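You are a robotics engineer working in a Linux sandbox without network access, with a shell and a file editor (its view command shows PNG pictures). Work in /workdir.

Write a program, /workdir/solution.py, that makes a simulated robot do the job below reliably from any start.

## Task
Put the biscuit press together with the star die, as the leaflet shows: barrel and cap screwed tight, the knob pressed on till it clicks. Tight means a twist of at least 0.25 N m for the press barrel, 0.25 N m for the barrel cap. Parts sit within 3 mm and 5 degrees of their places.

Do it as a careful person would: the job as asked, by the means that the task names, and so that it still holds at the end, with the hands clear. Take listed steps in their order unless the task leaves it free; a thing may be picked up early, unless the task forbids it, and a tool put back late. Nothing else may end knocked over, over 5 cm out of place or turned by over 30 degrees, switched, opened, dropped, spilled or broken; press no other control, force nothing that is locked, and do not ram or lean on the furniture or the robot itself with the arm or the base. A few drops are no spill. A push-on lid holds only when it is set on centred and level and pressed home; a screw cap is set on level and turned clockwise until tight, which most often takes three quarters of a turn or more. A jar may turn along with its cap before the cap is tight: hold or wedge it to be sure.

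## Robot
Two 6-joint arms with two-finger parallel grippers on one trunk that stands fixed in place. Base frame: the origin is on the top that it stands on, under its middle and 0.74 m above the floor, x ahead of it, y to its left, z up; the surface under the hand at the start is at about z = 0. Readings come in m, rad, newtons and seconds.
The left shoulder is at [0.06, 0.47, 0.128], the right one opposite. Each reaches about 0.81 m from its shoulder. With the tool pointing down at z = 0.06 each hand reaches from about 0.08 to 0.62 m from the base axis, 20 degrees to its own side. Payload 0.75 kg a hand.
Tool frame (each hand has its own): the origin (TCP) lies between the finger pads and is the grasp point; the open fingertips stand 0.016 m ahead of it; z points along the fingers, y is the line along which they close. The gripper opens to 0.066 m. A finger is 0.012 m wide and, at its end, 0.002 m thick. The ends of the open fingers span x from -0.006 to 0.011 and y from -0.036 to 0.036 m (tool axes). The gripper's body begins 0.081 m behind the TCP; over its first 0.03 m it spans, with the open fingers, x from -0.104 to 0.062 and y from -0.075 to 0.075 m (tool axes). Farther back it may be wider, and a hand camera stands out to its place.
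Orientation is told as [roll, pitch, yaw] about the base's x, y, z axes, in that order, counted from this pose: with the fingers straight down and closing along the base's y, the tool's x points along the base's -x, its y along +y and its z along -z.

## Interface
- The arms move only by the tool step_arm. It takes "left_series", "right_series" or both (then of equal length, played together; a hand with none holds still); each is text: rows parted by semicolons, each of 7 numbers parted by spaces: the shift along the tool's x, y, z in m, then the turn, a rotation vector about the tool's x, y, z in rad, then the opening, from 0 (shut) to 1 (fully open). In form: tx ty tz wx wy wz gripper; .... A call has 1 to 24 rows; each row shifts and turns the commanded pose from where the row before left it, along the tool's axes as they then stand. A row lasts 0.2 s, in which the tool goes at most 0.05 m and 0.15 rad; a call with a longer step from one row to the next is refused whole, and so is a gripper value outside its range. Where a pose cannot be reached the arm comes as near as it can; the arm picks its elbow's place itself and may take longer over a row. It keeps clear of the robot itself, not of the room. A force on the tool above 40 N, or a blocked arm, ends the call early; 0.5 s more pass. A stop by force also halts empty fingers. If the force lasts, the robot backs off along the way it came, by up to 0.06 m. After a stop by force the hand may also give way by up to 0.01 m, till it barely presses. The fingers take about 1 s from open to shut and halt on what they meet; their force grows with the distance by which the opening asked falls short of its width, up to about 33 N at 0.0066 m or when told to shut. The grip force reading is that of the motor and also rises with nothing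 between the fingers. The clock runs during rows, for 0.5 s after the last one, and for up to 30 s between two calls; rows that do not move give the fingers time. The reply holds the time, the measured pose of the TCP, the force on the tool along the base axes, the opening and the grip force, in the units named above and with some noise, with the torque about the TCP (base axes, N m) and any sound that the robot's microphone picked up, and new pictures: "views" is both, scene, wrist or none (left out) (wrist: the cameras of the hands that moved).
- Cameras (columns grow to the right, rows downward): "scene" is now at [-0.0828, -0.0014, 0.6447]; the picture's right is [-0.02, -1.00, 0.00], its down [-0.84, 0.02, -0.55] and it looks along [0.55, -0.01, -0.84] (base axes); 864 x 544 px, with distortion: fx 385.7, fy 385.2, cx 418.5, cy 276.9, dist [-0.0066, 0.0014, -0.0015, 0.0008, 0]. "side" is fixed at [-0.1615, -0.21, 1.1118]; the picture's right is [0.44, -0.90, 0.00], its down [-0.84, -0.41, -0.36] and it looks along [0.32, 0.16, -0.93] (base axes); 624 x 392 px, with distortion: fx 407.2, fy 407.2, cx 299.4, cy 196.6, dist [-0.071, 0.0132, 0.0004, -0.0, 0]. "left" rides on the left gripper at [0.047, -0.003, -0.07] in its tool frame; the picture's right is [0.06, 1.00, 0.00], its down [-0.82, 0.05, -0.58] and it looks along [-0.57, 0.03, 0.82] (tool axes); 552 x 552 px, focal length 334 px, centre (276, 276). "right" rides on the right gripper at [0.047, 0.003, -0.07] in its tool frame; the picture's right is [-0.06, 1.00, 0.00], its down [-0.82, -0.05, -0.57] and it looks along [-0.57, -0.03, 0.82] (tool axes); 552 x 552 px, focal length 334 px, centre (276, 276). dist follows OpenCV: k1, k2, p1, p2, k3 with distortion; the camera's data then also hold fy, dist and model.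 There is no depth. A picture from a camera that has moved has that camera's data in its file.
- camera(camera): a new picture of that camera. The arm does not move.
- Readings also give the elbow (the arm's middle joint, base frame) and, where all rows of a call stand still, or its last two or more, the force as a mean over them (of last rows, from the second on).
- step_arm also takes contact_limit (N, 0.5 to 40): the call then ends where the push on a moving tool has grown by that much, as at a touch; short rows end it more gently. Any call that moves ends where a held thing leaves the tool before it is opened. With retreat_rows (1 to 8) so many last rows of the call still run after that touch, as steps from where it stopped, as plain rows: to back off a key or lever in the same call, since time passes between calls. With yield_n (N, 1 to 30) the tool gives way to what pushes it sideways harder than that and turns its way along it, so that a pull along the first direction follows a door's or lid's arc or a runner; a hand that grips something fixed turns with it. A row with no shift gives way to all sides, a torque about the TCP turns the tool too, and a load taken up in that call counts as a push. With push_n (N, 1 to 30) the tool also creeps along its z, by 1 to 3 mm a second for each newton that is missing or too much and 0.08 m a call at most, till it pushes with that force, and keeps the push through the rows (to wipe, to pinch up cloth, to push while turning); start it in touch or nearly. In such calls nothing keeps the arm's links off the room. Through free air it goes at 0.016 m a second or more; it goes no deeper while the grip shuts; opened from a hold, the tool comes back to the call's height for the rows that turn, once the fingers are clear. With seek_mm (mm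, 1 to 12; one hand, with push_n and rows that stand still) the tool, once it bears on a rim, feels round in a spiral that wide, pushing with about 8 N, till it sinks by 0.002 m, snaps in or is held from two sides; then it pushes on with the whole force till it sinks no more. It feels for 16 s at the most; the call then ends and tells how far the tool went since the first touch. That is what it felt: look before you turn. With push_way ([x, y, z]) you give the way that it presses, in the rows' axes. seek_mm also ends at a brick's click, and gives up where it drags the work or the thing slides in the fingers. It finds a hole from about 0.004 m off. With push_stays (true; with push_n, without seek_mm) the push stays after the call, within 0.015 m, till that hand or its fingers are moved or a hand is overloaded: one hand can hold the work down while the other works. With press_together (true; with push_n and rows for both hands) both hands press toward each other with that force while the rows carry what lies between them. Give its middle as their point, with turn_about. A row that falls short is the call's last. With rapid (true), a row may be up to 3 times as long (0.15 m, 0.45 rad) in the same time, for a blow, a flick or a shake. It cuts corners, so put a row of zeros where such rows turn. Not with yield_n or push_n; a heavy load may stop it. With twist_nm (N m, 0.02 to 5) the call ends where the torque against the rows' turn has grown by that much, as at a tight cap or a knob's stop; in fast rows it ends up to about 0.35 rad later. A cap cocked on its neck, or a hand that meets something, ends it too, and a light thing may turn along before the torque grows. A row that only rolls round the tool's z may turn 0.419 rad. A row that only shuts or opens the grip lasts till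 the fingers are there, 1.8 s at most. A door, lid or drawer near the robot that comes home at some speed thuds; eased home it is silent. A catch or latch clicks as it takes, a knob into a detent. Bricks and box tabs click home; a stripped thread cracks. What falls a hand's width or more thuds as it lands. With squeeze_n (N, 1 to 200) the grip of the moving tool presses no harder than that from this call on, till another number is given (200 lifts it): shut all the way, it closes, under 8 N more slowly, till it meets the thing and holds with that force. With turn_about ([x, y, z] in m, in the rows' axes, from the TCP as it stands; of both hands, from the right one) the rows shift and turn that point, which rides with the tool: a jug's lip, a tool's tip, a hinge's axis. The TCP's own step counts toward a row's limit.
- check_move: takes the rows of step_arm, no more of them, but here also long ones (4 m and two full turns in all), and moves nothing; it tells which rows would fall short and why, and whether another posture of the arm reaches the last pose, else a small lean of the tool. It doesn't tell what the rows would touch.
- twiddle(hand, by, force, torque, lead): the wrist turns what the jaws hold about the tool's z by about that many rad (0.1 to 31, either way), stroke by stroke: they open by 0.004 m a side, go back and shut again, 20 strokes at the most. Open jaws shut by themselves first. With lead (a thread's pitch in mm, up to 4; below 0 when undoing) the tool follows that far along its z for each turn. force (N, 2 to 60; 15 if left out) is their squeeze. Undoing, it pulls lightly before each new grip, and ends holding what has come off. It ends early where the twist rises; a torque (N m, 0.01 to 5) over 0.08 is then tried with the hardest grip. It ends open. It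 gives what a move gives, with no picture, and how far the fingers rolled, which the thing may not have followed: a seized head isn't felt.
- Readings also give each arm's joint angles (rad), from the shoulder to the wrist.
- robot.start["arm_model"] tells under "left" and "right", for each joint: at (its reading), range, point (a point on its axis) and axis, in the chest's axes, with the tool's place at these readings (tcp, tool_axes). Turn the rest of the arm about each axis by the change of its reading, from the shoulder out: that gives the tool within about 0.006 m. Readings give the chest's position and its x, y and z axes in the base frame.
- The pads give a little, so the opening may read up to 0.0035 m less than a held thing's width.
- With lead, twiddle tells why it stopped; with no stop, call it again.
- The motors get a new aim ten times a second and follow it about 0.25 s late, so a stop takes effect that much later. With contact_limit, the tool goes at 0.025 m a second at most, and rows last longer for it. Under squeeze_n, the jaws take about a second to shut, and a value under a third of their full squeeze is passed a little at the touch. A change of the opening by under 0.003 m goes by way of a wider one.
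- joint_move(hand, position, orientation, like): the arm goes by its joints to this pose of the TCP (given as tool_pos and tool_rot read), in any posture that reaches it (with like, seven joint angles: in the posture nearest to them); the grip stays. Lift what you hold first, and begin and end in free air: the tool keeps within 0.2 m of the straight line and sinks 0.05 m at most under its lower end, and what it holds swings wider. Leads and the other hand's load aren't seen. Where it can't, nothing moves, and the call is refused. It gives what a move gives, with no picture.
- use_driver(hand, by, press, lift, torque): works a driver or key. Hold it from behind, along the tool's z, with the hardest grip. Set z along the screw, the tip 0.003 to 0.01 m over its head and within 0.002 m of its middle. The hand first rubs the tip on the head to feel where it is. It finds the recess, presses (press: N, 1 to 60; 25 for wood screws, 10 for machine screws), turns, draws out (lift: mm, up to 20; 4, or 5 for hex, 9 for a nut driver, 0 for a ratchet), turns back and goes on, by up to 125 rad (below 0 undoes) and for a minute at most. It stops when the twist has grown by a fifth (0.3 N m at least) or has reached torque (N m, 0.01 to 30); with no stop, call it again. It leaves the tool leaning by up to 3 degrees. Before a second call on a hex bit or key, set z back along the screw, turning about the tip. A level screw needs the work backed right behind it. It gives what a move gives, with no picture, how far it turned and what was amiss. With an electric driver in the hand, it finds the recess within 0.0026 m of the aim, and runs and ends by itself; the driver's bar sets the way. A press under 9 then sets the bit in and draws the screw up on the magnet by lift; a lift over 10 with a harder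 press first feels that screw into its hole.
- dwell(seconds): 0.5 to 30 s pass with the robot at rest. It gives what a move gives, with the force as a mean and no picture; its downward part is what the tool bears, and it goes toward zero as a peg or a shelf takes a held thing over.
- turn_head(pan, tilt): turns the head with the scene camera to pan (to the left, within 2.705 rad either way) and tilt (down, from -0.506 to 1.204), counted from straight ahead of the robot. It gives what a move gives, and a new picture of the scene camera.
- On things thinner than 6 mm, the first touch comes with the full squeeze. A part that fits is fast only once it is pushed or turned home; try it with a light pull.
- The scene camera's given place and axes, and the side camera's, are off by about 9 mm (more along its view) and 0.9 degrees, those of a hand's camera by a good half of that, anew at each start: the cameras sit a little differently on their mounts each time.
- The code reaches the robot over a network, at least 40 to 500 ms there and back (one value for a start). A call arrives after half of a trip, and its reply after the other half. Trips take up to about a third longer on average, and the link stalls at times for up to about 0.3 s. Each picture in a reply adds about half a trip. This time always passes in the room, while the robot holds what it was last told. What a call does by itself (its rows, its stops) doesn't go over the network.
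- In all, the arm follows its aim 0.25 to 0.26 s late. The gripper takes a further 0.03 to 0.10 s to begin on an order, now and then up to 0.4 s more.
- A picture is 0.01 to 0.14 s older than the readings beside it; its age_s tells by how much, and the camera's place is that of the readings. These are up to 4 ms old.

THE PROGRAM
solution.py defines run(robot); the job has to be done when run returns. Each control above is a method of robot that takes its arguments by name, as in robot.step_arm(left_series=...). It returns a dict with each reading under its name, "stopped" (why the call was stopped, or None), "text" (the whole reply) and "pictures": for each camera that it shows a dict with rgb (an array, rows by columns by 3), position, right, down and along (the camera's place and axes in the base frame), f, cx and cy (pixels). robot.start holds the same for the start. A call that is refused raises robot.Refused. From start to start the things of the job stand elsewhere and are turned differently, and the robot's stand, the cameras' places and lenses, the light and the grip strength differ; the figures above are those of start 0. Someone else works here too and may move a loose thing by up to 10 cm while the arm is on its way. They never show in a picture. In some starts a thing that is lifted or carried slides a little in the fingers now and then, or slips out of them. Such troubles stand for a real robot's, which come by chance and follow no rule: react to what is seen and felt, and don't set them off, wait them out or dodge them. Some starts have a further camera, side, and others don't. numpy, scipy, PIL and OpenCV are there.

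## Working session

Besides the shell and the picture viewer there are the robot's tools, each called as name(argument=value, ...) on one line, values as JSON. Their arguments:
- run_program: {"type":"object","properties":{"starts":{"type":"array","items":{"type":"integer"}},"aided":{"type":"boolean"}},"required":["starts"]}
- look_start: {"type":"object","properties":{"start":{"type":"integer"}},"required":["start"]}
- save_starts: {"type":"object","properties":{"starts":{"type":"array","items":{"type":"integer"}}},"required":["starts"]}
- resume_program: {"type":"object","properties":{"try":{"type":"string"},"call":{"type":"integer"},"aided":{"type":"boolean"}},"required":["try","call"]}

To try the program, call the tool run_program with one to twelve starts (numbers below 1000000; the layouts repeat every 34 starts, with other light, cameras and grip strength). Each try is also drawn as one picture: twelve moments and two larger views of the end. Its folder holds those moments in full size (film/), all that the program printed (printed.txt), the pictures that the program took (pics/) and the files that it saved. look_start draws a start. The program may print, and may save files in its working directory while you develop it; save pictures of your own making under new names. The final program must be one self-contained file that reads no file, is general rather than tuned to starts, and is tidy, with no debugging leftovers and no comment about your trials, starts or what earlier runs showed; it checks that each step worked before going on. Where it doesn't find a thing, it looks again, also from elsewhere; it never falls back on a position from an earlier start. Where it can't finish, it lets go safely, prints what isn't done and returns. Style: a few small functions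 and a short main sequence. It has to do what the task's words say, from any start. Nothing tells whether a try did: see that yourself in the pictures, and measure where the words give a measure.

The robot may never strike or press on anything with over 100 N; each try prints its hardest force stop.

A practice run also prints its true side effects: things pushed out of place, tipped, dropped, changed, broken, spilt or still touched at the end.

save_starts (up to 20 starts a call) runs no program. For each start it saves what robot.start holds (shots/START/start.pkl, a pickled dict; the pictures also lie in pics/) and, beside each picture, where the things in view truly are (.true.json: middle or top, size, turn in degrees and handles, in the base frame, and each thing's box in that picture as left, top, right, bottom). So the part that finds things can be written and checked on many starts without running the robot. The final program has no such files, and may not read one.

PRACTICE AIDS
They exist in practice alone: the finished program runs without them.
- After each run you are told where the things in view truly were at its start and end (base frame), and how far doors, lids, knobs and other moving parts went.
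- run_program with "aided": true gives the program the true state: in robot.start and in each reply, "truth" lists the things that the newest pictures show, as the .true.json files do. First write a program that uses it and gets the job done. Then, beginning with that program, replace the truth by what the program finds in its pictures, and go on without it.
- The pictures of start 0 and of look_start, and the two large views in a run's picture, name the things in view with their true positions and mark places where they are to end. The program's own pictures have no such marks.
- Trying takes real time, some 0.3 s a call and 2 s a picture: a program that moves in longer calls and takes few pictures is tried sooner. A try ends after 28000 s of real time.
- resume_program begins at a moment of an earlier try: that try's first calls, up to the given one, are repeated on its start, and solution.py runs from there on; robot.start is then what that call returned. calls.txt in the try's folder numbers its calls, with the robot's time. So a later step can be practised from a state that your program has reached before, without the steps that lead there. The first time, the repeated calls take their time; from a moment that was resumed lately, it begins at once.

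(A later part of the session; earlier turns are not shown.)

```bash
cd /workdir && cat src/j_moves.py src/i_plan.py
```

```text
# ---------------------------------------------------------------- picking, placing and turning

HELD = np.array([0.0015, 0.0006, 0.0015, 0.01, 0.03, 0.01])
LOOSE = np.array([0.003, 0.003, 0.001, 0.02, 0.02, 0.02])
STANDING = np.array([0.002, 0.002, 0.001, 0.004, 0.004, 0.02])


def measure_load(arm, view):
    """Finds anew how the load sits in the fingers."""
    for doubt in (HELD, 3 * HELD):
        place, share = locate(SHAPES[arm.gripped], [view], arm.tool @ arm.held, doubt, arm.tool)
        if share > FOUND:
            arm.load = arm.carried(inverse(arm.tool) @ place @ inverse(arm.held))
            return
    raise Trouble(f"the {arm.gripped} is not seen in the hand")


def inspect(bench, arm, name, tool):
    """Pictures of a part from two places near this tool pose from which much of it shows."""
    room, view, options, views = bench.room(arm), arm.view(bench.robot.start["pictures"][arm.hand]), [], []
    for offset in corners(*[np.arange(-3, 4) * 0.03] * 2, (0.02, 0.05)):
        joints = room.posture(shift(offset) @ tool, arm.solve(tool))
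        if joints is not None and room.clearance(joints) > 0.01:
            view.camera, view.screens = arm.camera(joints), screens(bench.parts, arm.carried(shift(offset) @ tool))
            shown = view.shows(view.outline(SHAPES[name], bench.parts[name], 4)[1]).sum()
            options.append((-shown * (1 - 3 * norm(offset)), offset, joints))
    best, joints = cheapest(options, name)
    others = [option for option in options if norm(option[1] - best) > 0.055] or options
    for joints in (cheapest(others, name)[1], joints):
        bench.room(arm).travel(joints)
        views.append(arm.look())
        if arm.load:
            measure_load(arm, views[-1])
        views[-1].carried = arm.carried(arm.tool)
    return views


def come_over(bench, arm, tool):
    room = bench.room(arm)
    room.travel(room.posture(shift(Z * 0.015) @ tool, arm.solve(tool)))
    arm.hover(tool)


def clasp(arm, name, width):
    arm.grip(0)
    if not -6 * MM < arm.reading("width") - width < 3 * MM:
        raise Trouble(f"the fingers did not close on the {name}")


def take_hold(bench, arm, name, grasp, width):
    way = way_in(bench.parts[name] @ grasp)
    arm.grip(FULL_OPENING)
    views = inspect(bench, arm, name, shift(-way * APPROACH) @ bench.parts[name] @ grasp)
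    tool = bench.sight(name, views, STANDING if name in bench.press else LOOSE) @ grasp
    arm.grip(width + PLAY)
    come_over(bench, arm, shift(-way * APPROACH) @ tool)
    if arm.creep(tool, Z * 0.01, way) > 4 * MM:
        raise Trouble(f"the fingers met something on their way to the {name}")
    clasp(arm, name, width)


def lift(bench, arm, name):
    """Lifts the gripped part clear; one that belongs to the press takes the others along."""
    names, way = [name] + bench.press * (name in bench.press), -way_in(arm.tool) * 0.05
    if name not in bench.press and bench.over_press(name):
        way = Z * (bench.press_top() - bench.parts[name][2, 3] + 0.04)
    arm.load = {part: inverse(arm.tool) @ bench.parts.pop(part) for part in dict.fromkeys(names)}
    arm.line(shift(way) @ arm.tool)
    measure_load(arm, arm.look())


def fetch(bench, name, goals, rise):
    """Picks a part up so that it can be brought to one of the goals; returns the arm."""
    if name not in bench.parts:
        raise Trouble(f"the {name} is not to be seen")
    arm, grasp, width = plan_grasp(bench, name, goals, rise)
    take_hold(bench, arm, name, grasp, width)
    lift(bench, arm, name)
    return arm


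def poise(bench, arm, goal):
    """Brings the load to this pose in the air, and again if it is seen to have slid."""
    for _ in range(3):
        come_over(bench, arm, goal @ inverse(arm.held))
        measure_load(arm, arm.look())
        if lean(arm.tool @ arm.held) < 1.5 * DEG:
            break


def lower(arm, goal, height):
    """Lowers the load along the goal's axis to this height; returns how far it stays above."""
    goal = shift(Z * (height - goal[2, 3])) @ goal
    return arm.creep(goal @ inverse(arm.held), arm.held[:3, 3])


def let_go(bench, arm, rise=APPROACH):
    arm.ease()
    bench.parts.update(arm.carried(arm.tool))
    arm.load = {}
    arm.grip(arm.reading("width") + PLAY)
    arm.line(shift(-way_in(arm.tool) * rise) @ arm.tool)


def set_down(bench, arm, goals):
    goal = plan_put(bench, arm, goals, APPROACH)
    poise(bench, arm, shift(Z * 0.025) @ goal)
    if lower(arm, goal, goal[2, 3] - 1.5 * MM) > 6 * MM:
        raise Trouble(f"the {arm.gripped} met something on its way down")
    let_go(bench, arm)


def move(bench, name, goals):
    arm = fetch(bench, name, goals, APPROACH)
    set_down(bench, arm, goals)
    bench.sight(name, inspect(bench, arm, name, arm.tool), LOOSE)
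    bench.park()


@contextlib.contextmanager
def beside(bench, helper, name, grasp):
    """Puts the open fingers round a part from the side, and takes them away again afterwards."""
    room, back, place = bench.room(helper), grasp @ shift(-Z * BACK), bench.everything()[name]
    helper.grip(FULL_OPENING)
    room.travel(room.posture(shift(place[:3, 3] + Z * 0.035) @ back))
    helper.line(shift(place[:3, 3] + Z * 0.008) @ back, 0.3)
    view = helper.look()
    view.screens = screens(bench.everything())
    place, share = locate(SHAPES[name], [view], bench.everything()[name], STANDING * [1, 1, 2, 2, 2, 1])
    if share < FOUND:
        raise Trouble(f"the {name} is not where the other hand should hold it")
    tool = shift(place[:3, 3]) @ grasp
    try:
        if helper.creep(tool, Z * 0.005, tool[:3, 2], 3 * MM) > 5 * MM:
            raise Trouble(f"the fingers met something on their way to the {name}")
        yield
    finally:
        helper.grip(FULL_OPENING)
        helper.line(shift(Z * 0.005) @ helper.tool @ shift(-Z * BACK))


def roll(arm, step, end, **options):
    return arm.play([[0, 0, step * 0.4 * MM * (step > 0), 0, 0, step]] * round((end - arm.joints[5]) / step), **options)


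def stroke(arm):
    """Turns what the hand holds clockwise as far as the wrist goes; returns whether it has come tight."""
    def twist():
        return arm.reading("wrist_torque")[2]

    free = []
    while arm.joints[5] < STROKE[1] - 0.1:
        stopped = roll(arm, 0.06, min(arm.joints[5] + (1.4 if free else 0.3), STROKE[1]), twist_nm=0.2, may_stop=True)
        friction = np.clip(np.median(free or [0.1]), 0.06, 0.18)
        for _ in range(10 if stopped or twist() > friction + 0.15 else 0):
            if twist() > friction + 0.34:
                return True
            roll(arm, 0.03, arm.joints[5] + 0.03)
        free.append(twist())
    return False


# ---------------------------------------------------------------- choosing grasps and places

SLIGHT, STEEP = (0, 15, -15, 30, -30), (45, -45, 55, -55, 70, -70, 85, -85)
GRASPS = {  # the contact's height on the part and distance ahead of the TCP, the width there, the tilts from its axis
    "ring": [(10, 9, 56, SLIGHT)],
    "die": [(2.5, 13.5, 47, SLIGHT[:3])],
    "barrel": [(93.5, 3, 54, SLIGHT), (58, 9, 47, STEEP[2:])],
    "plunger": [(130, 11, 9, (0, 15, -15, -30, -45, -55, -70, -85))],
    "grip": [(3, 10, 60, SLIGHT), (3.5, 13.5, 60, SLIGHT[:3])],
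    "cap": [(9.5, 9, 55, SLIGHT)],
    "sleeve": [(12, 10, 20, SLIGHT + STEEP)],
    "knob": [(21.5, 8, 33, SLIGHT + STEEP)],
}
PLAY, APPROACH, BACK = 14 * MM, 45 * MM, 80 * MM
STROKE = (-2.7, 2.5)


def hold(height, ahead, azimuth=0.0, tilt=0):
    """The tool's pose in a part's frame; height and ahead are in mm, the tilt in degrees."""
    return pose(tool_rotation(azimuth, tilt * DEG), Z * height * MM) @ shift([-1.5 * MM, 0, -ahead * MM])


def azimuths(name):
    return np.arange(0, 360, 180 if name == "grip" else 15) * DEG


def way_in(tool):
    """The steepest way down that runs between the fingers."""
    return unit(tool[:3, 1] * tool[2, 1] - Z)


def cheapest(options, name):
    cost, *choice = min(options, key=lambda option: option[0], default=[np.inf])
    if cost == np.inf:
        raise NoRoom(name)
    return choice


def plan_grasp(bench, name, goals, rise):
    """The arm, the hold and its width with which a part is best brought to one of these poses from above."""
    place, options = bench.parts[name], []
    lifted = apply(shift(Z * 8 * MM) @ place, SHAPES[name].skin(8 * MM))
    if bench.room(bench.arms[0], [name] + bench.press).distances(lifted)[len(bench.fixtures):].min() < -2 * MM:
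        raise NoRoom(name)
    upward = np.pi / 2 if name == "grip" else np.arctan2(place[2, 1], place[2, 0])
    for arm, (rank, (height, ahead, width, tilts)) in itertools.product(bench.arms, enumerate(GRASPS[name])):
        opening = min(width * MM + PLAY, FULL_OPENING)
        here, there = bench.room(arm, [name], opening), bench.room(arm, [name] + bench.press, opening)
        for tilt in tilts:
            holds = [hold(height, ahead, upward + azimuth, tilt) for azimuth in azimuths(name)]
            picks = [(here.strain(tool, -way_in(tool) * (APPROACH + 0.02)) + 3 * tool[2, 1] ** 2, inverse(place) @ tool)
                     for tool in place @ holds if tool[2, 2] < -0.5 and abs(tool[2, 1]) < 0.55]
            if min((cost for cost, _ in picks), default=np.inf) < np.inf:
                put = min(there.strain(goal @ grasp, Z * rise) for goal in goals for grasp in holds)
                options += [(cost + put + abs(tilt) / 60 + 3 * rank, arm, grasp, width * MM) for cost, grasp in picks]
    return cheapest(options, name)


def plan_put(bench, arm, goals, rise):
    """The pose, of these or turned about their axes, to which the gripped part is best brought from above."""
    room = bench.room(arm, [*arm.load, *bench.press], min(arm.reading("width") + PLAY, FULL_OPENING))
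    goals = [goal @ level(0, 0, azimuth) for goal in goals for azimuth in azimuths(arm.gripped)]
    return cheapest([(room.strain(goal @ inverse(arm.held), Z * rise), goal) for goal in goals], arm.gripped)[0]


def turning_hold(arm, name, place):
    """The straight hold on a part that leaves the wrist a whole stroke to turn."""
    height, ahead = GRASPS[name][0][:2]
    return hold(height, ahead, arm.solve(place @ hold(height, ahead))[5] - STROKE[0])


def plan_turning(bench, name, moves, side):
    """Which arm turns a part, which holds the press from the side, how the press is moved for that, and the side hold."""
    options, place = [], bench.parts[name]
    for (worker, helper), move in itertools.product((bench.arms, bench.arms[::-1]), moves):
        above, beside = bench.room(worker, bench.press, FULL_OPENING), bench.room(helper, bench.press, FULL_OPENING)
        cost = sum(above.strain(at @ turning_hold(worker, name, at), Z * rise)
                   for at, rise in ((place, APPROACH + 0.02), (move @ place, 0.01)))
        for azimuth in np.arange(0, 360, 7.5) * DEG:
            grasp = hold(*side[:2], azimuth, side[2])
            tool = shift((move @ bench.parts["ring"])[:3, 3]) @ grasp
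            options.append((cost + beside.strain(tool, -tool[:3, 2] * BACK), worker, helper, move, grasp))
    return cheapest(options, name)


def spacing(spots, name, place):
    """How far the spots are from a part, as seen from above."""
    points = apply(place, SHAPES[name].skin(15 * MM))
    return norm(spots[:, None, :2] - points[:, :2]).min(1)


def flat_spots(bench):
    """Spots on the bare table or the plain board, their distances from tall fixtures and from the farther shoulder."""
    spots, free = bench.ground(np.arange(0, 0.5, 0.01), np.arange(-0.4, 0.401, 0.01))
    outside = bench.off_boards(spots)
    good = (outside[0] > 0.04) & (abs(outside[1]) > 0.04) & (free > 0.05)
    return spots[good], free[good], np.max([norm((spots[good] - at)[:, :2]) for at in SHOULDER.values()], 0)


def choose_site(bench):
    """The spot that both arms reach and where the press has the most room."""
    spots, free, reach = flat_spots(bench)
    cost = np.exp((reach - 0.515) / 0.015) + np.exp((0.07 - free) / 0.015)
    for name, place in bench.parts.items():
        if name != "ring" and name not in bench.press:
            crowding = np.exp((0.07 - spacing(spots, name, place)) / 0.02)
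            cost += crowding if name in SPARES + ["die", "grip"] else np.minimum(crowding, 1.5)
    return spots[cost.argmin()]


def parking_spots(bench, name, site):
    """A few poses away from everything else in which a part may be stood."""
    spots, free, reach = flat_spots(bench)
    room = np.min([free, norm(spots - site) - 0.06] + [spacing(spots, *item) for item in bench.parts.items()
                                                       if item[0] != name], 0)
    cost, goals = np.exp((0.08 - room) / 0.02) + reach, []
    for _ in range(4):
        goals.append(shift(spots[cost.argmin()]))
        cost[norm(spots - goals[-1][:3, 3]) < 0.1] = np.inf
    return goals
```

```bash
cd /workdir && cat src/a_geometry.py src/b_shapes.py src/c_vision.py
```

```text
"""Puts the biscuit press together with the star die, in the leaflet's order.

The arms first calibrate themselves on the two boards. Every part is then found by matching its
outline in the pictures, and all moves are checked against a model of what stands on the table.
Lengths are in metres, except in the tables of shapes; poses are 4 x 4 matrices in the base frame.
"""
import contextlib
import functools
import itertools

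import cv2
import numpy as np
from scipy.spatial import ConvexHull
from scipy.spatial.transform import Rotation

MM = 0.001
DEG = np.pi / 180
X, Y, Z = np.eye(3)


class Trouble(Exception):
    """A step did not work; the text says what was seen or felt."""


class NoRoom(Trouble):
    """No way was found to handle the part of this name."""

    def __init__(self, name):
        super().__init__(f"there is no room to handle the {name}")
        self.name = name


# ---------------------------------------------------------------- poses and kinematics

def turn(vector):
    return cv2.Rodrigues(np.asarray(vector, float))[0]


def turn_vector(rotation):
    return Rotation.from_matrix(rotation).as_rotvec()


def pose(rotation=np.eye(3), position=(0, 0, 0)):
    result = np.eye(4)
    result[:3, :3], result[:3, 3] = rotation, position
    return result


def shift(vector):
    return pose(position=vector)


def nudge(six):
    """The pose given by a shift and a rotation vector."""
    return pose(turn(six[3:]), six[:3])


def inverse(frame):
    return pose(frame[:3, :3].T, -frame[:3, :3].T @ frame[:3, 3])


def apply(frame, points):
    return np.asarray(points) @ frame[:3, :3].T + frame[:3, 3]


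def norm(vectors):
    return np.linalg.norm(vectors, axis=-1)


def unit(vectors):
    return vectors / (norm(vectors)[..., None] + 1e-12)


def heading(angle):
    return np.stack([np.cos(angle), np.sin(angle), 0 * angle], -1)


def corners(*ranges):
    return np.array(list(itertools.product(*ranges)), float)


def level(x, y, yaw, z=0.0):
    return pose(turn(Z * yaw), (x, y, z))


def between(start, end, share):
    """The pose that lies this share of the straight way from start to end."""
    return pose(turn(turn_vector(end[:3, :3] @ start[:3, :3].T) * share) @ start[:3, :3],
                start[:3, 3] + (end[:3, 3] - start[:3, 3]) * share)


def difference(start, end):
    return np.r_[end[:3, 3] - start[:3, 3], turn_vector(end[:3, :3] @ start[:3, :3].T)]


def lean(frame):
    """The angle between a part's axis and the vertical."""
    return np.arccos(np.clip(frame[2, 2], -1, 1))


DOWN = np.diag([-1.0, 1.0, -1.0])
SHOULDER = {"left": np.array([0.06, 0.47, 0.1283]), "right": np.array([0.06, -0.47, 0.1283])}
JOINT_SIGNS = {"left": np.array([-1, 1, 1, -1, 1, -1]), "right": np.ones(6)}
JOINT_AXES = np.array([Z, Y, Y, Z, Y, Z])
JOINT_STEPS = np.array([[0, 0, 0], [0, 0, 0], [0.05955, 0, 0.3], [0, 0, 0.2], [0, 0, 0.1], [0, 0, 0.2]])
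JOINT_LOW = np.array([-2.0, -1.5, 0.45, -2.9, -1.7, -2.93])
JOINT_HIGH = np.array([2.0, 1.17, 2.95, 2.9, 2.12, 2.93])


def tool_rotation(azimuth, tilt=0.0):
    """Fingers down, closing across the azimuth, and tilted to point toward it."""
    return turn(Z * azimuth) @ turn(-Y * tilt) @ DOWN


def link_frames(hand, joints):
    """The frames after each joint; the last one is the tool's."""
    frames = [shift(SHOULDER[hand])]
    for axis, step, angle in zip(JOINT_AXES, JOINT_STEPS, joints):
        frames.append(frames[-1] @ pose(turn(axis * angle), step))
    return frames[1:]


def tool_pose(hand, joints):
    return link_frames(hand, joints)[-1]


def joints_for(hand, tool, near=np.zeros(6)):
    """The elbow-up joint angles for a tool pose, with the wrist's rolls nearest to given ones."""
    wrist = tool[:3, 3] - tool[:3, 2] * JOINT_STEPS[5, 2] - SHOULDER[hand]
    upper, fore = norm(JOINT_STEPS[2]), JOINT_STEPS[3:5, 2].sum()
    crank = np.arctan2(*JOINT_STEPS[2, ::2])
    bend = np.arccos(np.clip((wrist @ wrist - upper ** 2 - fore ** 2) / (2 * upper * fore), -1, 1))
    waist = np.arctan2(wrist[1], wrist[0])
    pitch = np.arctan2(norm(wrist[:2]), wrist[2]) - np.arctan2(fore * np.sin(bend), upper + fore * np.cos(bend))
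    rest = (turn(Z * waist) @ turn(Y * (pitch + bend))).T @ tool[:3, :3]
    roll = np.arctan2(rest[1, 2], rest[0, 2])
    roll -= np.pi * np.round((roll - near[3]) / np.pi)
    rest = turn(-Z * roll) @ rest
    spin = np.arctan2(rest[1, 0], rest[1, 1])
    spin -= 2 * np.pi * np.round((spin - near[5]) / (2 * np.pi))
    return np.array([waist, pitch - crank, bend + crank, roll, np.arctan2(rest[0, 2], rest[2, 2]), spin])


def in_range(joints):
    return bool(np.all(joints > JOINT_LOW) and np.all(joints < JOINT_HIGH))


def slopes(function, x, step=1e-5):
    """A function's value at x and its derivatives there."""
    value = function(x)
    return value, np.stack([(function(x + step * way) - value) / step for way in np.eye(len(x))], -1)


# ---------------------------------------------------------------- shapes

class Shape:
    """A turned part, given by a closed (radius, height) profile in mm and any further straight edges.

    tilts are the angles of its axis, in degrees, at which it may come to lie.
    """

    def __init__(self, colour, profile, tilts=(), lines=()):
        self.colour, self.tilts = colour, tilts
        self.corners = np.array(profile, float).reshape(-1, 2) * MM
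        self.sides = np.roll(self.corners, -1, 0) - self.corners
        self.before = np.roll(self.sides, 1, 0)
        self.lines = np.array(lines, float).reshape(-1, 2, 3) * MM
        self.hull = np.vstack([r * heading(np.arange(16) * np.pi / 8) + z * Z for r, z in self.corners]
                              + [*self.lines, *self.lines * [1, 1, 0]])
        self.middle = Z * self.hull[:, 2].max() / 2

    def hides(self, points, eye):
        """Which points (in the part's frame) the part itself hides from the eye."""
        ray = unit(eye - points)[:, None]
        start = points[:, None] + ray * 0.3 * MM
        (r, z), (dr, dz) = self.corners.T, self.sides.T
        a = dz * r + dr * (start[..., 2] - z)
        b = dr * ray[..., 2]
        qa = dz ** 2 * (ray[..., :2] ** 2).sum(-1) - b ** 2 + 1e-18
        qb = dz ** 2 * (ray * start)[..., :2].sum(-1) - a * b
        qc = dz ** 2 * (start[..., :2] ** 2).sum(-1) - a ** 2
        gap = qb ** 2 - qa * qc + np.where(dz == 0, 1e-9 * qb ** 2, -(qa * 0.4 * MM) ** 2)
        hidden = np.zeros(len(points), bool)
        for sign in (1, -1):
            reach = (-qb + sign * np.sqrt(np.maximum(gap, 0))) / qa
            hit = start + ray * reach[..., None]
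            along = ((norm(hit[..., :2]) - r) * dr + (hit[..., 2] - z) * dz) / (dr ** 2 + dz ** 2)
            hidden |= ((gap >= 0) & (reach > 0) & (along > 0) & (along < 1)).any(1)
        return hidden

    def edges(self, eye, spacing):
        """Points on the edges that show from the eye, and the edges' directions, in the part's frame."""
        points, ways = [], []
        away, azimuth = norm(eye[:2]), np.arctan2(eye[1], eye[0])

        def straight(a, b):
            count = int(norm(b - a) / spacing + 0.5)
            points.append(a + np.outer((np.arange(count) + 0.5) / max(count, 1), b - a))
            ways.append(np.tile(unit(b - a), (count, 1)))

        for (r, z), side, before in zip(self.corners, self.sides, self.before):
            if r > 0 and before[0] * side[1] > before[1] * side[0]:
                angle = np.linspace(0, 2 * np.pi, max(10, int(2 * np.pi * r / spacing)), endpoint=False)
                facing = [s[1] * (away * np.cos(angle) - r) - s[0] * (eye[2] - z) > 0 for s in (side, before)]
                sharp = unit(side) @ unit(before) < 0.65
                angle = azimuth + angle[(facing[0] != facing[1]) | (sharp & facing[0])]
                points.append(r * heading(angle) + z * Z)
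                ways.append(heading(angle + np.pi / 2))
            touch = r + side[0] * (eye[2] - z) / side[1] if side[1] > 0 else np.inf
            for sign in (1, -1) if abs(touch) < away else ():
                out = heading(azimuth + sign * np.arccos(touch / away))
                straight(r * out + z * Z, (r + side[0]) * out + (z + side[1]) * Z)
        for a, b in self.lines:
            straight(a, b)
        points, ways = np.vstack(points), np.vstack(ways)
        seen = ~self.hides(points, eye)
        return points[seen], ways[seen]

    def skin(self, spacing):
        """Points spread over the part's surface."""
        rings = list(self.lines)
        for corner, side in zip(self.corners, self.sides):
            count = int(norm(side) / spacing) + 1
            for r, z in corner + np.outer((np.arange(count) + 0.5) / count, side):
                rings.append(r * heading(np.arange(0, 2 * np.pi - 1e-6, spacing / (r + 1e-6))) + z * Z)
        return np.vstack(rings)


def tube(inner, outer, height):
    return [(inner, 0), (outer, 0), (outer, height), (inner, height)]


def chain(*points):
    return list(zip(points, points[1:]))


WINGS = [line for s in (1, -1) for line in chain((10, 29 * s, 6), (10, 54 * s, 6), (-10, 54 * s, 6), (-10, 29 * s, 6))]
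SHAPES = {
    "ring": Shape("red", [(18.75, 0), (28.1, 0), (28.1, 18), (24.5, 18), (24.5, 4), (18.75, 4)], (12,)),
    "die": Shape("yellow", tube(0, 23.7, 4.5), (15,)),
    "barrel": Shape("plain", [(21.9, 0), (23.3, 0), (23.9, 0.8), (23.9, 92), (27.4, 92), (27.4, 95), (23.9, 95),
                              (23.9, 109.2), (23.2, 110), (21.9, 110)], (88,)),
    "plunger": Shape("plain", [(0, 0), (20.4, 0), (20.4, 12.5), (4.45, 12.5), (4.45, 153), (2.9, 155), (0, 155)],
                     (95,)),
    "grip": Shape("red", tube(24.5, 30, 6), (0,), WINGS),
    "cap": Shape("black", [(24.5, 0), (27.7, 0), (27.7, 16), (5.1, 16), (5.1, 12), (24.5, 12)], (12,)),
    "sleeve": Shape("plain", tube(4.9, 10.1, 24), (90,)),
    "knob": Shape("red", [(4.5, 0), (11, 0), (11, 14), (15, 15.5), (16.7, 18.3), (16.7, 25), (15.4, 27.8), (13, 29),
                          (0, 29), (0, 12), (4.5, 12)], (74,)),
    "flower die": Shape("green", tube(0, 23.7, 4.5)),
    "ribbon die": Shape("blue", tube(0, 23.7, 4.5)),
}
LEAFLET = Shape("plain", [], lines=chain((0, 210, 5), (150, 210, 265), (150, -210, 265), (0, -210, 5), (0, 210, 5)))

# ---------------------------------------------------------------- pictures

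class View:
    """An undistorted picture, the pose of its camera and the pixels that something else covers."""

    def __init__(self, picture):
        rgb = np.ascontiguousarray(picture["rgb"])
        self.focal = np.array([picture["f"], picture.get("fy", picture["f"])])
        self.centre = np.array([picture["cx"], picture["cy"]]) - 0.5
        if "dist" in picture:
            matrix = np.diag([*self.focal, 1.0])
            matrix[:2, 2] = self.centre
            rgb = cv2.undistort(rgb, matrix, np.array(picture["dist"], float))
        self.rgb = cv2.GaussianBlur(rgb.astype(np.float32), (0, 0), 0.7)
        axes = np.stack([picture["right"], picture["down"], picture["along"]], 1)
        self.camera = pose(Rotation.from_matrix(axes).as_matrix(), picture["position"])
        self.covered = np.ones(rgb.shape[:2], np.float32)
        self.covered[3:-3, 3:-3] = 0
        self.screens = []

    def project(self, points, camera=None):
        local = apply(inverse(self.camera if camera is None else camera), points)
        return local[..., :2] / np.maximum(local[..., 2:], 0.005) * self.focal + self.centre

    def at_height(self, pixels, height):
        """The points of a level plane that these pixels show."""
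        rays = np.insert((pixels - self.centre) / self.focal, 2, 1, axis=-1) @ self.camera[:3, :3].T
        eye = self.camera[:3, 3]
        return eye + rays * (height - eye[2]) / np.minimum(rays[..., 2:], -1e-3)

    def cover(self, points, margin=3):
        outline = cv2.convexHull(np.clip(self.project(points), -5000, 5000).astype(np.int32))
        cv2.fillConvexPoly(self.covered, outline, 1)
        cv2.polylines(self.covered, [outline], True, 1, 2 * margin)

    def shows(self, pixels):
        return sample(self.covered, pixels, 1) == 0

    def across(self, points, ways):
        """The pixels of points on edges, and the edges' normals in the picture."""
        pixels = self.project(points)
        along = unit(self.project(points + ways * 1e-4) - pixels)
        return pixels, along[:, ::-1] * [1, -1]

    def outline(self, shape, place, step):
        """A part's edge points, about step pixels apart: in its own frame, as pixels, and their normals."""
        eye = apply(inverse(place), self.camera[:3, 3])
        points, ways = shape.edges(eye, step * norm(eye - shape.middle) / self.focal[0])
        for other, at in self.screens:
            if other is not shape:
                seen = ~other.hides(apply(inverse(at) @ place, points), apply(inverse(at), self.camera[:3, 3]))
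                points, ways = points[seen], ways[seen]
        return (points, *self.across(apply(place, points), ways @ place[:3, :3].T))

    def edge_maps(self):
        """For eight directions of the normal, how near each pixel is to a clear edge (0 to 1)."""
        dx, dy = (cv2.Sobel(self.rgb, -1, *order) / 8 for order in ((1, 0), (0, 1)))
        normals = heading(np.arange(8) * np.pi / 8).astype(np.float32)
        slope = np.array([norm(dx * nx + dy * ny) for nx, ny, _ in normals])
        maps = np.clip(slope / 4 - 0.25, 0, 1) * np.clip((slope / (slope.max(0) + 1e-3) - 0.85) * 10, 0, 1)
        for k, normal in enumerate(normals[:, 1::-1].round().astype(int)):
            maps[k] *= slope[k] >= np.maximum(np.roll(slope[k], normal, (0, 1)), np.roll(slope[k], -normal, (0, 1)))
            maps[k] = cv2.GaussianBlur(cv2.dilate(maps[k], np.ones((3, 3))), (0, 0), 0.8)
        return maps

    def support(self, pixels, normals):
        """Over the last axis: how much edge lies under these pixels, and how many of them show."""
        column, row = np.moveaxis(np.clip(pixels + 0.5, 0, np.array(self.covered.shape[::-1]) - 1).astype(int), -1, 0)
        way = np.round(np.arctan2(normals[:, 1], normals[:, 0]) * 8 / np.pi).astype(int) % 8
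        seen = 1 - self.covered[row, column]
        return np.array([(self.edge_maps[way, row, column] * seen).sum(-1), seen.sum(-1)])

    def nearest_edges(self, pixels, normals, spread):
        """For each pixel, the distance along its normal to the likeliest edge, and that edge's strength."""
        reach = int(3 * spread) + 2
        offsets = np.arange(-reach - 1, reach + 1.1, 0.5)
        profile = sample(self.rgb, pixels[:, None] + normals[:, None] * offsets[:, None], 0)
        slope = norm(profile[:, 2:] - profile[:, :-2])
        before, middle, after = slope[:, :-2], slope[:, 1:-1], slope[:, 2:]
        offsets = offsets[2:-2] + 0.25 * (before - after) / np.minimum(before - 2 * middle + after, -1e-6)
        merit = np.log(np.minimum(middle, 60) + 1e-3) - (offsets / spread) ** 2 / 2
        merit[(middle < before) | (middle < after)] = -np.inf
        best = np.arange(len(pixels)), merit.argmax(1)
        found = np.isfinite(merit[best])
        return np.where(found, offsets[best], 0), middle[best] * found


def sample(image, pixels, outside):
    count = pixels.size // 2
    grid = np.resize(pixels.astype(np.float32).ravel(), (count // 512 + 1, 512, 2))
    values = cv2.remap(image, grid, None, cv2.INTER_LINEAR, borderValue=[outside] * 3)
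    return values.reshape(-1, *image.shape[2:])[:count].reshape(pixels.shape[:-1] + image.shape[2:])


def scan(shape, views, place, shifts):
    """How well the part's outline lies on edges after each of these shifts."""
    found, seen, count = np.zeros((3, len(shifts)))
    for view in views:
        points, _, normals = view.outline(shape, place, 4)
        support = view.support(view.project(apply(place, points) + shifts[:, None]), normals)
        found, seen, count = found + support[0], seen + support[1], count + len(points)
    return (found + 0.3 * (count - seen)) / np.maximum(count, 1)


def fit(shape, views, guess, doubt, pivot, x=np.zeros(6), coarse=()):
    """Moves a part onto the edges nearby; doubt tells how far it may shift and turn in the pivot's frame.

    Returns its pose and the share of its outline that lies on edges.
    """
    doubt = np.asarray(doubt) + 1e-9

    def moved(x):
        return pivot @ nudge(x) @ inverse(pivot) @ guess

    for spread in (*coarse, 3, 2, 1.5, 1, 1, 0.7, 0.7):
        matrix, pull, hits, count = np.diag(doubt ** -2), -x / doubt ** 2, 0.0, 5.0
        for view in views:
            points, pixels, normals = view.outline(shape, moved(x), 4)
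            seen = view.shows(pixels)
            points, pixels, normals = points[seen], pixels[seen], normals[seen]
            miss, strength = view.nearest_edges(pixels, normals, spread)
            slope = slopes(lambda x: (view.project(apply(moved(x), points)) * normals).sum(1), x)[1]
            weight = strength / (strength + 8) / (1 + (miss / spread) ** 2) ** 2 / spread ** 2 / 4
            matrix += slope.T @ (slope * weight[:, None])
            pull += slope.T @ (miss * weight)
            hits += (abs(miss) < 1.2) @ np.clip(strength / 8, 0, 1) + 0.05 * (~seen).sum()
            count += seen.sum() + 0.15 * (~seen).sum()
        x = x + np.linalg.solve(matrix, pull)
    return moved(x), hits / count


def locate(shape, views, guess, doubt, pivot=None):
    """Like fit, but it first searches as far as three times the doubt."""
    pivot = shift(guess[:3, 3]) if pivot is None else pivot
    steps = [np.linspace(-3 * size, 3 * size, 1 + 2 * min(int(size / (0.3 * MM)), 20)) for size in doubt[:3]]
    shifts = np.array(list(itertools.product(*steps)))
    scores, results = scan(shape, views, guess, shifts @ pivot[:3, :3].T), []
    for _ in range(3):
        best = shifts[scores.argmax()]
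        results.append(fit(shape, views, guess, doubt, pivot, np.r_[best, 0, 0, 0]))
        scores[norm(shifts - best) < 2 * MM] = 0
    return max(results, key=lambda result: result[1])
```

```bash
cd /workdir && cat src/d_arm.py src/e_room.py
```

```text
# ---------------------------------------------------------------- the arms

MOUNT = {"left": nudge([0.0473, -0.00285, -0.07005, -0.4899, -0.4614, 1.4589]),
         "right": nudge([0.0473, 0.00285, -0.07005, -0.4691, -0.4976, 1.5737])}
FULL_OPENING = 0.066
SLACK = np.array([0, 0.06, 0.03, 0, -0.06, 0])
HAND_BLOCKS = [corners((-30, 30), (-75, 75), (-105, -75)) * MM, corners((37, 62), (-14, 14), (-92, -65)) * MM,
               corners((-110, -30), (-25, 25), (-150, -100)) * MM]


def fingers(width):
    """The corners of the two fingers in the tool's frame."""
    tip, root = corners((-2, 9), (0, 2), [16.5]), corners((-28, 28), (5, 29), [-55])
    finger = np.stack([root, tip], 1).reshape(8, 3) * MM + Y * width / 2
    return [finger, finger * [1, -1, 1]]


def filled(block):
    """Points spread through a block that is given by its eight corners."""
    block = block.reshape(2, 2, 2, 3)
    shares = [np.linspace(0, 1, int(norm(np.diff(block, axis=k)).max() / (15 * MM)) + 2) for k in range(3)]
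    return np.einsum("ai,bj,ck,ijkx->abcx", *[np.c_[1 - share, share] for share in shares], block).reshape(-1, 3)


@functools.lru_cache(None)
def hand_balls(width):
    """Points that stand for the hand, in the tool's frame, and how much room each of them needs."""
    groups = [(filled(finger), 3.5 * MM) for finger in fingers(width)]
    groups += [(filled(block), 10 * MM) for block in HAND_BLOCKS] + [(np.outer(np.arange(12, 22), -Z / 100), 45 * MM)]
    return np.vstack([points for points, _ in groups]), np.concatenate([[room] * len(p) for p, room in groups])


class Arm:
    """One arm. It takes and gives true poses: errors holds those of its joints, base and camera mount."""

    def __init__(self, robot, hand, readings):
        self.robot, self.hand, self.readings = robot, hand, readings
        self.errors, self.opening, self.heard = np.zeros(18), FULL_OPENING, ""
        self.load = {}  # the carried parts' poses in the tool's frame, the gripped one first
        self.home = joints_for(hand, pose(DOWN, SHOULDER[hand] + [0.22, 0, 0.17]))

    def reading(self, name):
        return np.array(self.readings[f"{self.hand}_{name}"])

    def call(self, control, may_stop=False, **arguments):
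        """Works one of the robot's controls; returns why it stopped early, where it may."""
        try:
            reply = getattr(self.robot, control)(**arguments)
        except self.robot.Refused as refusal:
            raise Trouble(f"the {self.hand} arm refused a move: {refusal}") from None
        self.readings.update(reply)
        self.heard += str(reply.get("heard", ""))
        if reply["stopped"] and not may_stop:
            raise Trouble(reply["stopped"])
        return reply["stopped"]

    def base(self, errors):
        return shift(SHOULDER[self.hand]) @ nudge(errors[6:12]) @ shift(-SHOULDER[self.hand])

    def true_pose(self, joints, errors=None):
        errors = self.errors if errors is None else errors
        return self.base(errors) @ tool_pose(self.hand, joints + errors[:6])

    def camera(self, joints, errors=None):
        errors = self.errors if errors is None else errors
        return self.true_pose(joints, errors) @ MOUNT[self.hand] @ nudge(errors[12:])

    def solve(self, tool, near=np.zeros(6)):
        return joints_for(self.hand, inverse(self.base(self.errors)) @ tool, near + self.errors[:6]) - self.errors[:6]

    @property
    def joints(self):
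        """The joint readings, made finer by the reading of the tool's position."""
        rough = np.delete(self.reading("joint angles"), 2) * JOINT_SIGNS[self.hand]
        position, slope = slopes(lambda joints: tool_pose(self.hand, joints)[:3, 3], rough)
        return rough + np.linalg.pinv(slope) @ (self.reading("tool_pos") - position)

    @property
    def tool(self):
        return self.true_pose(self.joints)

    def swing(self, goal):
        """Goes straight to these joint angles."""
        start = self.joints
        for joints in np.linspace(start, goal, int(np.max(abs(goal - start) / [0.6, 0.6, 0.6, 1, 1, 2])) + 2)[1:]:
            tool = tool_pose(self.hand, joints)
            self.call("joint_move", hand=self.hand, position=tool[:3, 3].tolist(),
                      orientation=Rotation.from_matrix(tool[:3, :3] @ DOWN).as_euler("xyz").tolist(),
                      like=np.insert(joints * JOINT_SIGNS[self.hand], 2, 0).tolist())

    def play(self, rows, **options):
        for first in range(0, len(rows), 24):
            series = "; ".join(" ".join(f"{x:.6f}" for x in [*row, self.opening / FULL_OPENING])
                               for row in rows[first:first + 24])
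            stopped = self.call("step_arm", **{f"{self.hand}_series": series}, **options)
            if stopped:
                return stopped
        return None

    def follow(self, path, pace=1.0):
        """Takes the tool through the poses of these joint angles."""
        rows, last = [], tool_pose(self.hand, self.joints)
        for joints in path:
            start, end = last, tool_pose(self.hand, joints)
            way = difference(start, end)
            count = int(max(norm(way[:3]) / 0.03, norm(way[3:]) / 0.13) / pace) + 1
            for share in np.arange(1, count + 1) / count:
                step, last = inverse(last) @ between(start, end, share), between(start, end, share)
                rows.append([*step[:3, 3], *turn_vector(step[:3, :3])])
        self.play(rows)

    def line(self, target, pace=0.5):
        start, joints = self.tool, self.joints
        count = int(norm(difference(start, target)) / 0.1) + 1
        self.follow([self.solve(between(start, target, (k + 1) / count), joints) for k in range(count)], pace)

    def hover(self, target):
        """Comes down to the target with the slack of shoulder and elbow taken up."""
        self.line(shift(Z * 0.015) @ target)
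        self.follow([self.joints - SLACK, self.joints], 0.5)
        self.line(target, 0.3)

    def creep(self, target, point=np.zeros(3), way=-Z, least=1.5 * MM, push=4.0):
        """Goes to the target in small steps and keeps a point of the tool in line; something in the way ends it.

        Returns the distance that is left.
        """
        unanswered, forces = 0.0, []
        while True:
            miss = apply(target, point) - apply(self.tool, point)
            left = miss @ way
            forces.append(-self.reading("wrist_force") @ way)
            if left < 0.4 * MM or unanswered > 5 * MM or (unanswered > 0 and forces[-1] > np.median(forces) + push):
                return left
            step = np.clip(left / 4, least, 8 * MM)
            self.line(shift(0.6 * (miss - left * way) + step * way) @ self.tool, 1)
            gone = left - (apply(target, point) - apply(self.tool, point)) @ way
            unanswered = max(0, unanswered + min(step, 2 * MM) - 2.5 * max(gone, 0))

    def seek(self):
        """Presses lightly downward and feels round till the load sinks in."""
        self.play([np.zeros(6)] * 3, push_n=6, seek_mm=4, push_way=(-self.tool[2, :3]).tolist(), may_stop=True)

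    def ease(self):
        """Takes the weight of the arm off what it rests on."""
        for _ in range(8):
            if self.reading("wrist_force")[2] < 3:
                break
            self.line(shift(Z * min(self.reading("wrist_force")[2] - 1, 15) * 0.6 * MM) @ self.tool, 1)

    def grip(self, width):
        self.opening = min(width, FULL_OPENING)
        self.play([np.zeros(6)])

    def view(self, picture):
        view = View(picture)
        view.joints, view.camera = self.joints, self.camera(self.joints)
        for finger in fingers(self.reading("width")):
            view.cover(apply(self.tool, finger), 6)
        return view

    def look(self):
        self.call("dwell", seconds=0.5)
        return self.view(self.robot.camera(camera=self.hand)["pictures"][self.hand])

    @property
    def gripped(self):
        return next(iter(self.load))

    @property
    def held(self):
        return self.load[self.gripped]

    def carried(self, tool):
        return {name: tool @ held for name, held in self.load.items()}

    def blocks(self):
        """The corners of convex blocks that hold the hand and the forearm."""
        frames = self.base(self.errors) @ link_frames(self.hand, self.joints + self.errors[:6])
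        cube, joints = corners(*[(-0.035, 0.035)] * 3), [frames[2][:3, 3], frames[4][:3, 3], apply(self.tool, -0.14 * Z)]
        return ([apply(self.tool, block) for block in HAND_BLOCKS + fingers(self.reading("width"))]
                + [np.vstack([cube + start, cube + end]) for start, end in chain(*joints)])


# ---------------------------------------------------------------- keeping clear

def solid(points):
    """The planes that bound the convex hull of these points, with further ones that blunt its sharp edges."""
    ways = unit(np.delete(corners(*[(-1, 0, 1)] * 3), 13, 0))
    planes = np.vstack([ConvexHull(points).equations, np.c_[ways, -(points @ ways.T).max(0)]])
    return np.unique(planes.round(6), axis=0)


def column(centres, radius):
    """Points on level circles about these centres."""
    return np.vstack([radius * heading(np.arange(12) * np.pi / 6) + centre for centre in centres])


FLOOR = np.array([[0, 0, 1, 3 * MM]])
TRUNK = [column([[0, 0, 0], [0, 0, 0.045]], 0.048), column([[0, 0, 0.04], [-0.16, 0, 0.55]], 0.03)]
TRUNK += [column(corners([back, 0.06], [y], [0, top]), radius)
          for y in (0.47, -0.47) for back, radius, top in ((-0.1, 0.108, 0.022), (0.05, 0.075, 0.15))]
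SAG = 12 * MM


class Room:
    """The free room of one arm among convex solids, with its fingers this far apart and a load in them."""

    def __init__(self, arm, solids, width=FULL_OPENING, load=()):
        self.arm, self.planes = arm, np.vstack(solids).astype(np.float32)
        self.firsts = np.cumsum([0] + [len(planes) for planes in solids[:-1]])
        points, needs = hand_balls(round(width, 3))
        self.points = np.vstack([points, *load])
        self.needs = np.r_[needs, np.full(len(self.points) - len(points), 2 * MM), [45 * MM] * 10]

    def distances(self, points, sag=0.0):
        """For each solid, about how far each point lies outside it, if it may sink by sag."""
        offsets = self.planes[:, 3:] - sag * np.maximum(self.planes[:, 2:3], 0)
        return np.maximum.reduceat(self.planes[:, :3] @ points.T.astype(np.float32) + offsets, self.firsts)

    def gaps(self, joints, sag=0.0):
        """The room that is to spare toward each solid."""
        frames = self.arm.base(self.arm.errors) @ link_frames(self.arm.hand, joints + self.arm.errors[:6])
        forearm = np.linspace(frames[2][:3, 3], frames[4][:3, 3], 10)
        return (self.distances(np.vstack([apply(frames[-1], self.points), forearm]), sag) - self.needs).min(1)

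    def clearance(self, joints):
        """The room that is to spare in a quick move, in which the arm sags."""
        return self.gaps(joints, SAG).min()

    def posture(self, tool, near=np.zeros(6)):
        """The joint angles for a tool pose, or None where it is out of reach or the wrist nearly straight."""
        joints = self.arm.solve(tool, near)
        return joints if in_range(joints) and abs(joints[4] + self.arm.errors[4]) > 0.25 else None

    def strain(self, tool, retreat):
        """How cramped it is to come to a tool pose from a point that far off; infinite where it cannot be done."""
        joints, worst = np.zeros(6), 0.0
        for share in np.linspace(0, 1, 3 + int(norm(retreat) / 0.05)):
            joints = self.posture(shift(retreat * share) @ tool, joints)
            gaps = -np.ones(1) if joints is None else self.gaps(joints)
            if gaps.min() < -3.5 * MM:
                return np.inf
            limits = np.r_[joints - JOINT_LOW, JOINT_HIGH - joints, abs(joints[4]) - 0.25]
            worst = max(worst, np.exp(-gaps / 0.008).sum() + np.exp(-limits / 0.2).sum() + 0.1 * joints[3] ** 2)
        return worst

    def route(self, start, goal, margin):
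        """Postures that lead from start to goal and keep this clearance, except close to those two; or None."""
        ends, random = [(end, self.gaps(end, SAG) - MM) for end in (start, goal)], np.random.default_rng(0)

        def clear(joints):
            needs = np.min([gaps + 0.03 * max(norm(joints - end) - 0.15, 0) for end, gaps in ends], 0)
            return np.all(self.gaps(joints, SAG) > np.minimum(needs, margin))

        def free(a, b):
            count = int(np.max(abs(b - a) / [1, 1, 1, 2, 2, 4]) / 0.025) + 2
            return in_range(b) and all(map(clear, np.linspace(a, b, count)))

        if free(start, goal):
            return [goal]
        trees = [[start]], [[goal]]
        steps = [*np.outer([-0.12, -0.25, -0.45], np.eye(6)[1]), *random.normal([0, -0.15, 0, 0, 0, 0], 0.2, (150, 6))]
        for (count, step), side in itertools.product(enumerate(steps), (0, 1)):
            branch = trees[side][0 if count < 40 else random.integers(len(trees[side]))]
            if free(branch[-1], branch[-1] + step):
                trees[side].append(branch + [branch[-1] + step])
                for other in trees[1 - side][:4] + trees[1 - side][4:][-3:]:
                    out, back = (other, trees[side][-1]) if side else (trees[side][-1], other)
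                    if free(out[-1], back[-1]):
                        return out[1:] + back[::-1]
        return None

    def travel(self, goal):
        """Swings to these joint angles, going round what is in the way."""
        for margin in (15 * MM, 5 * MM, -5 * MM) if goal is not None else ():
            path = self.route(self.arm.joints, goal, margin)
            if path:
                for joints in path:
                    self.arm.swing(joints)
                return
        raise Trouble(f"the {self.arm.hand} arm finds no free way")
```

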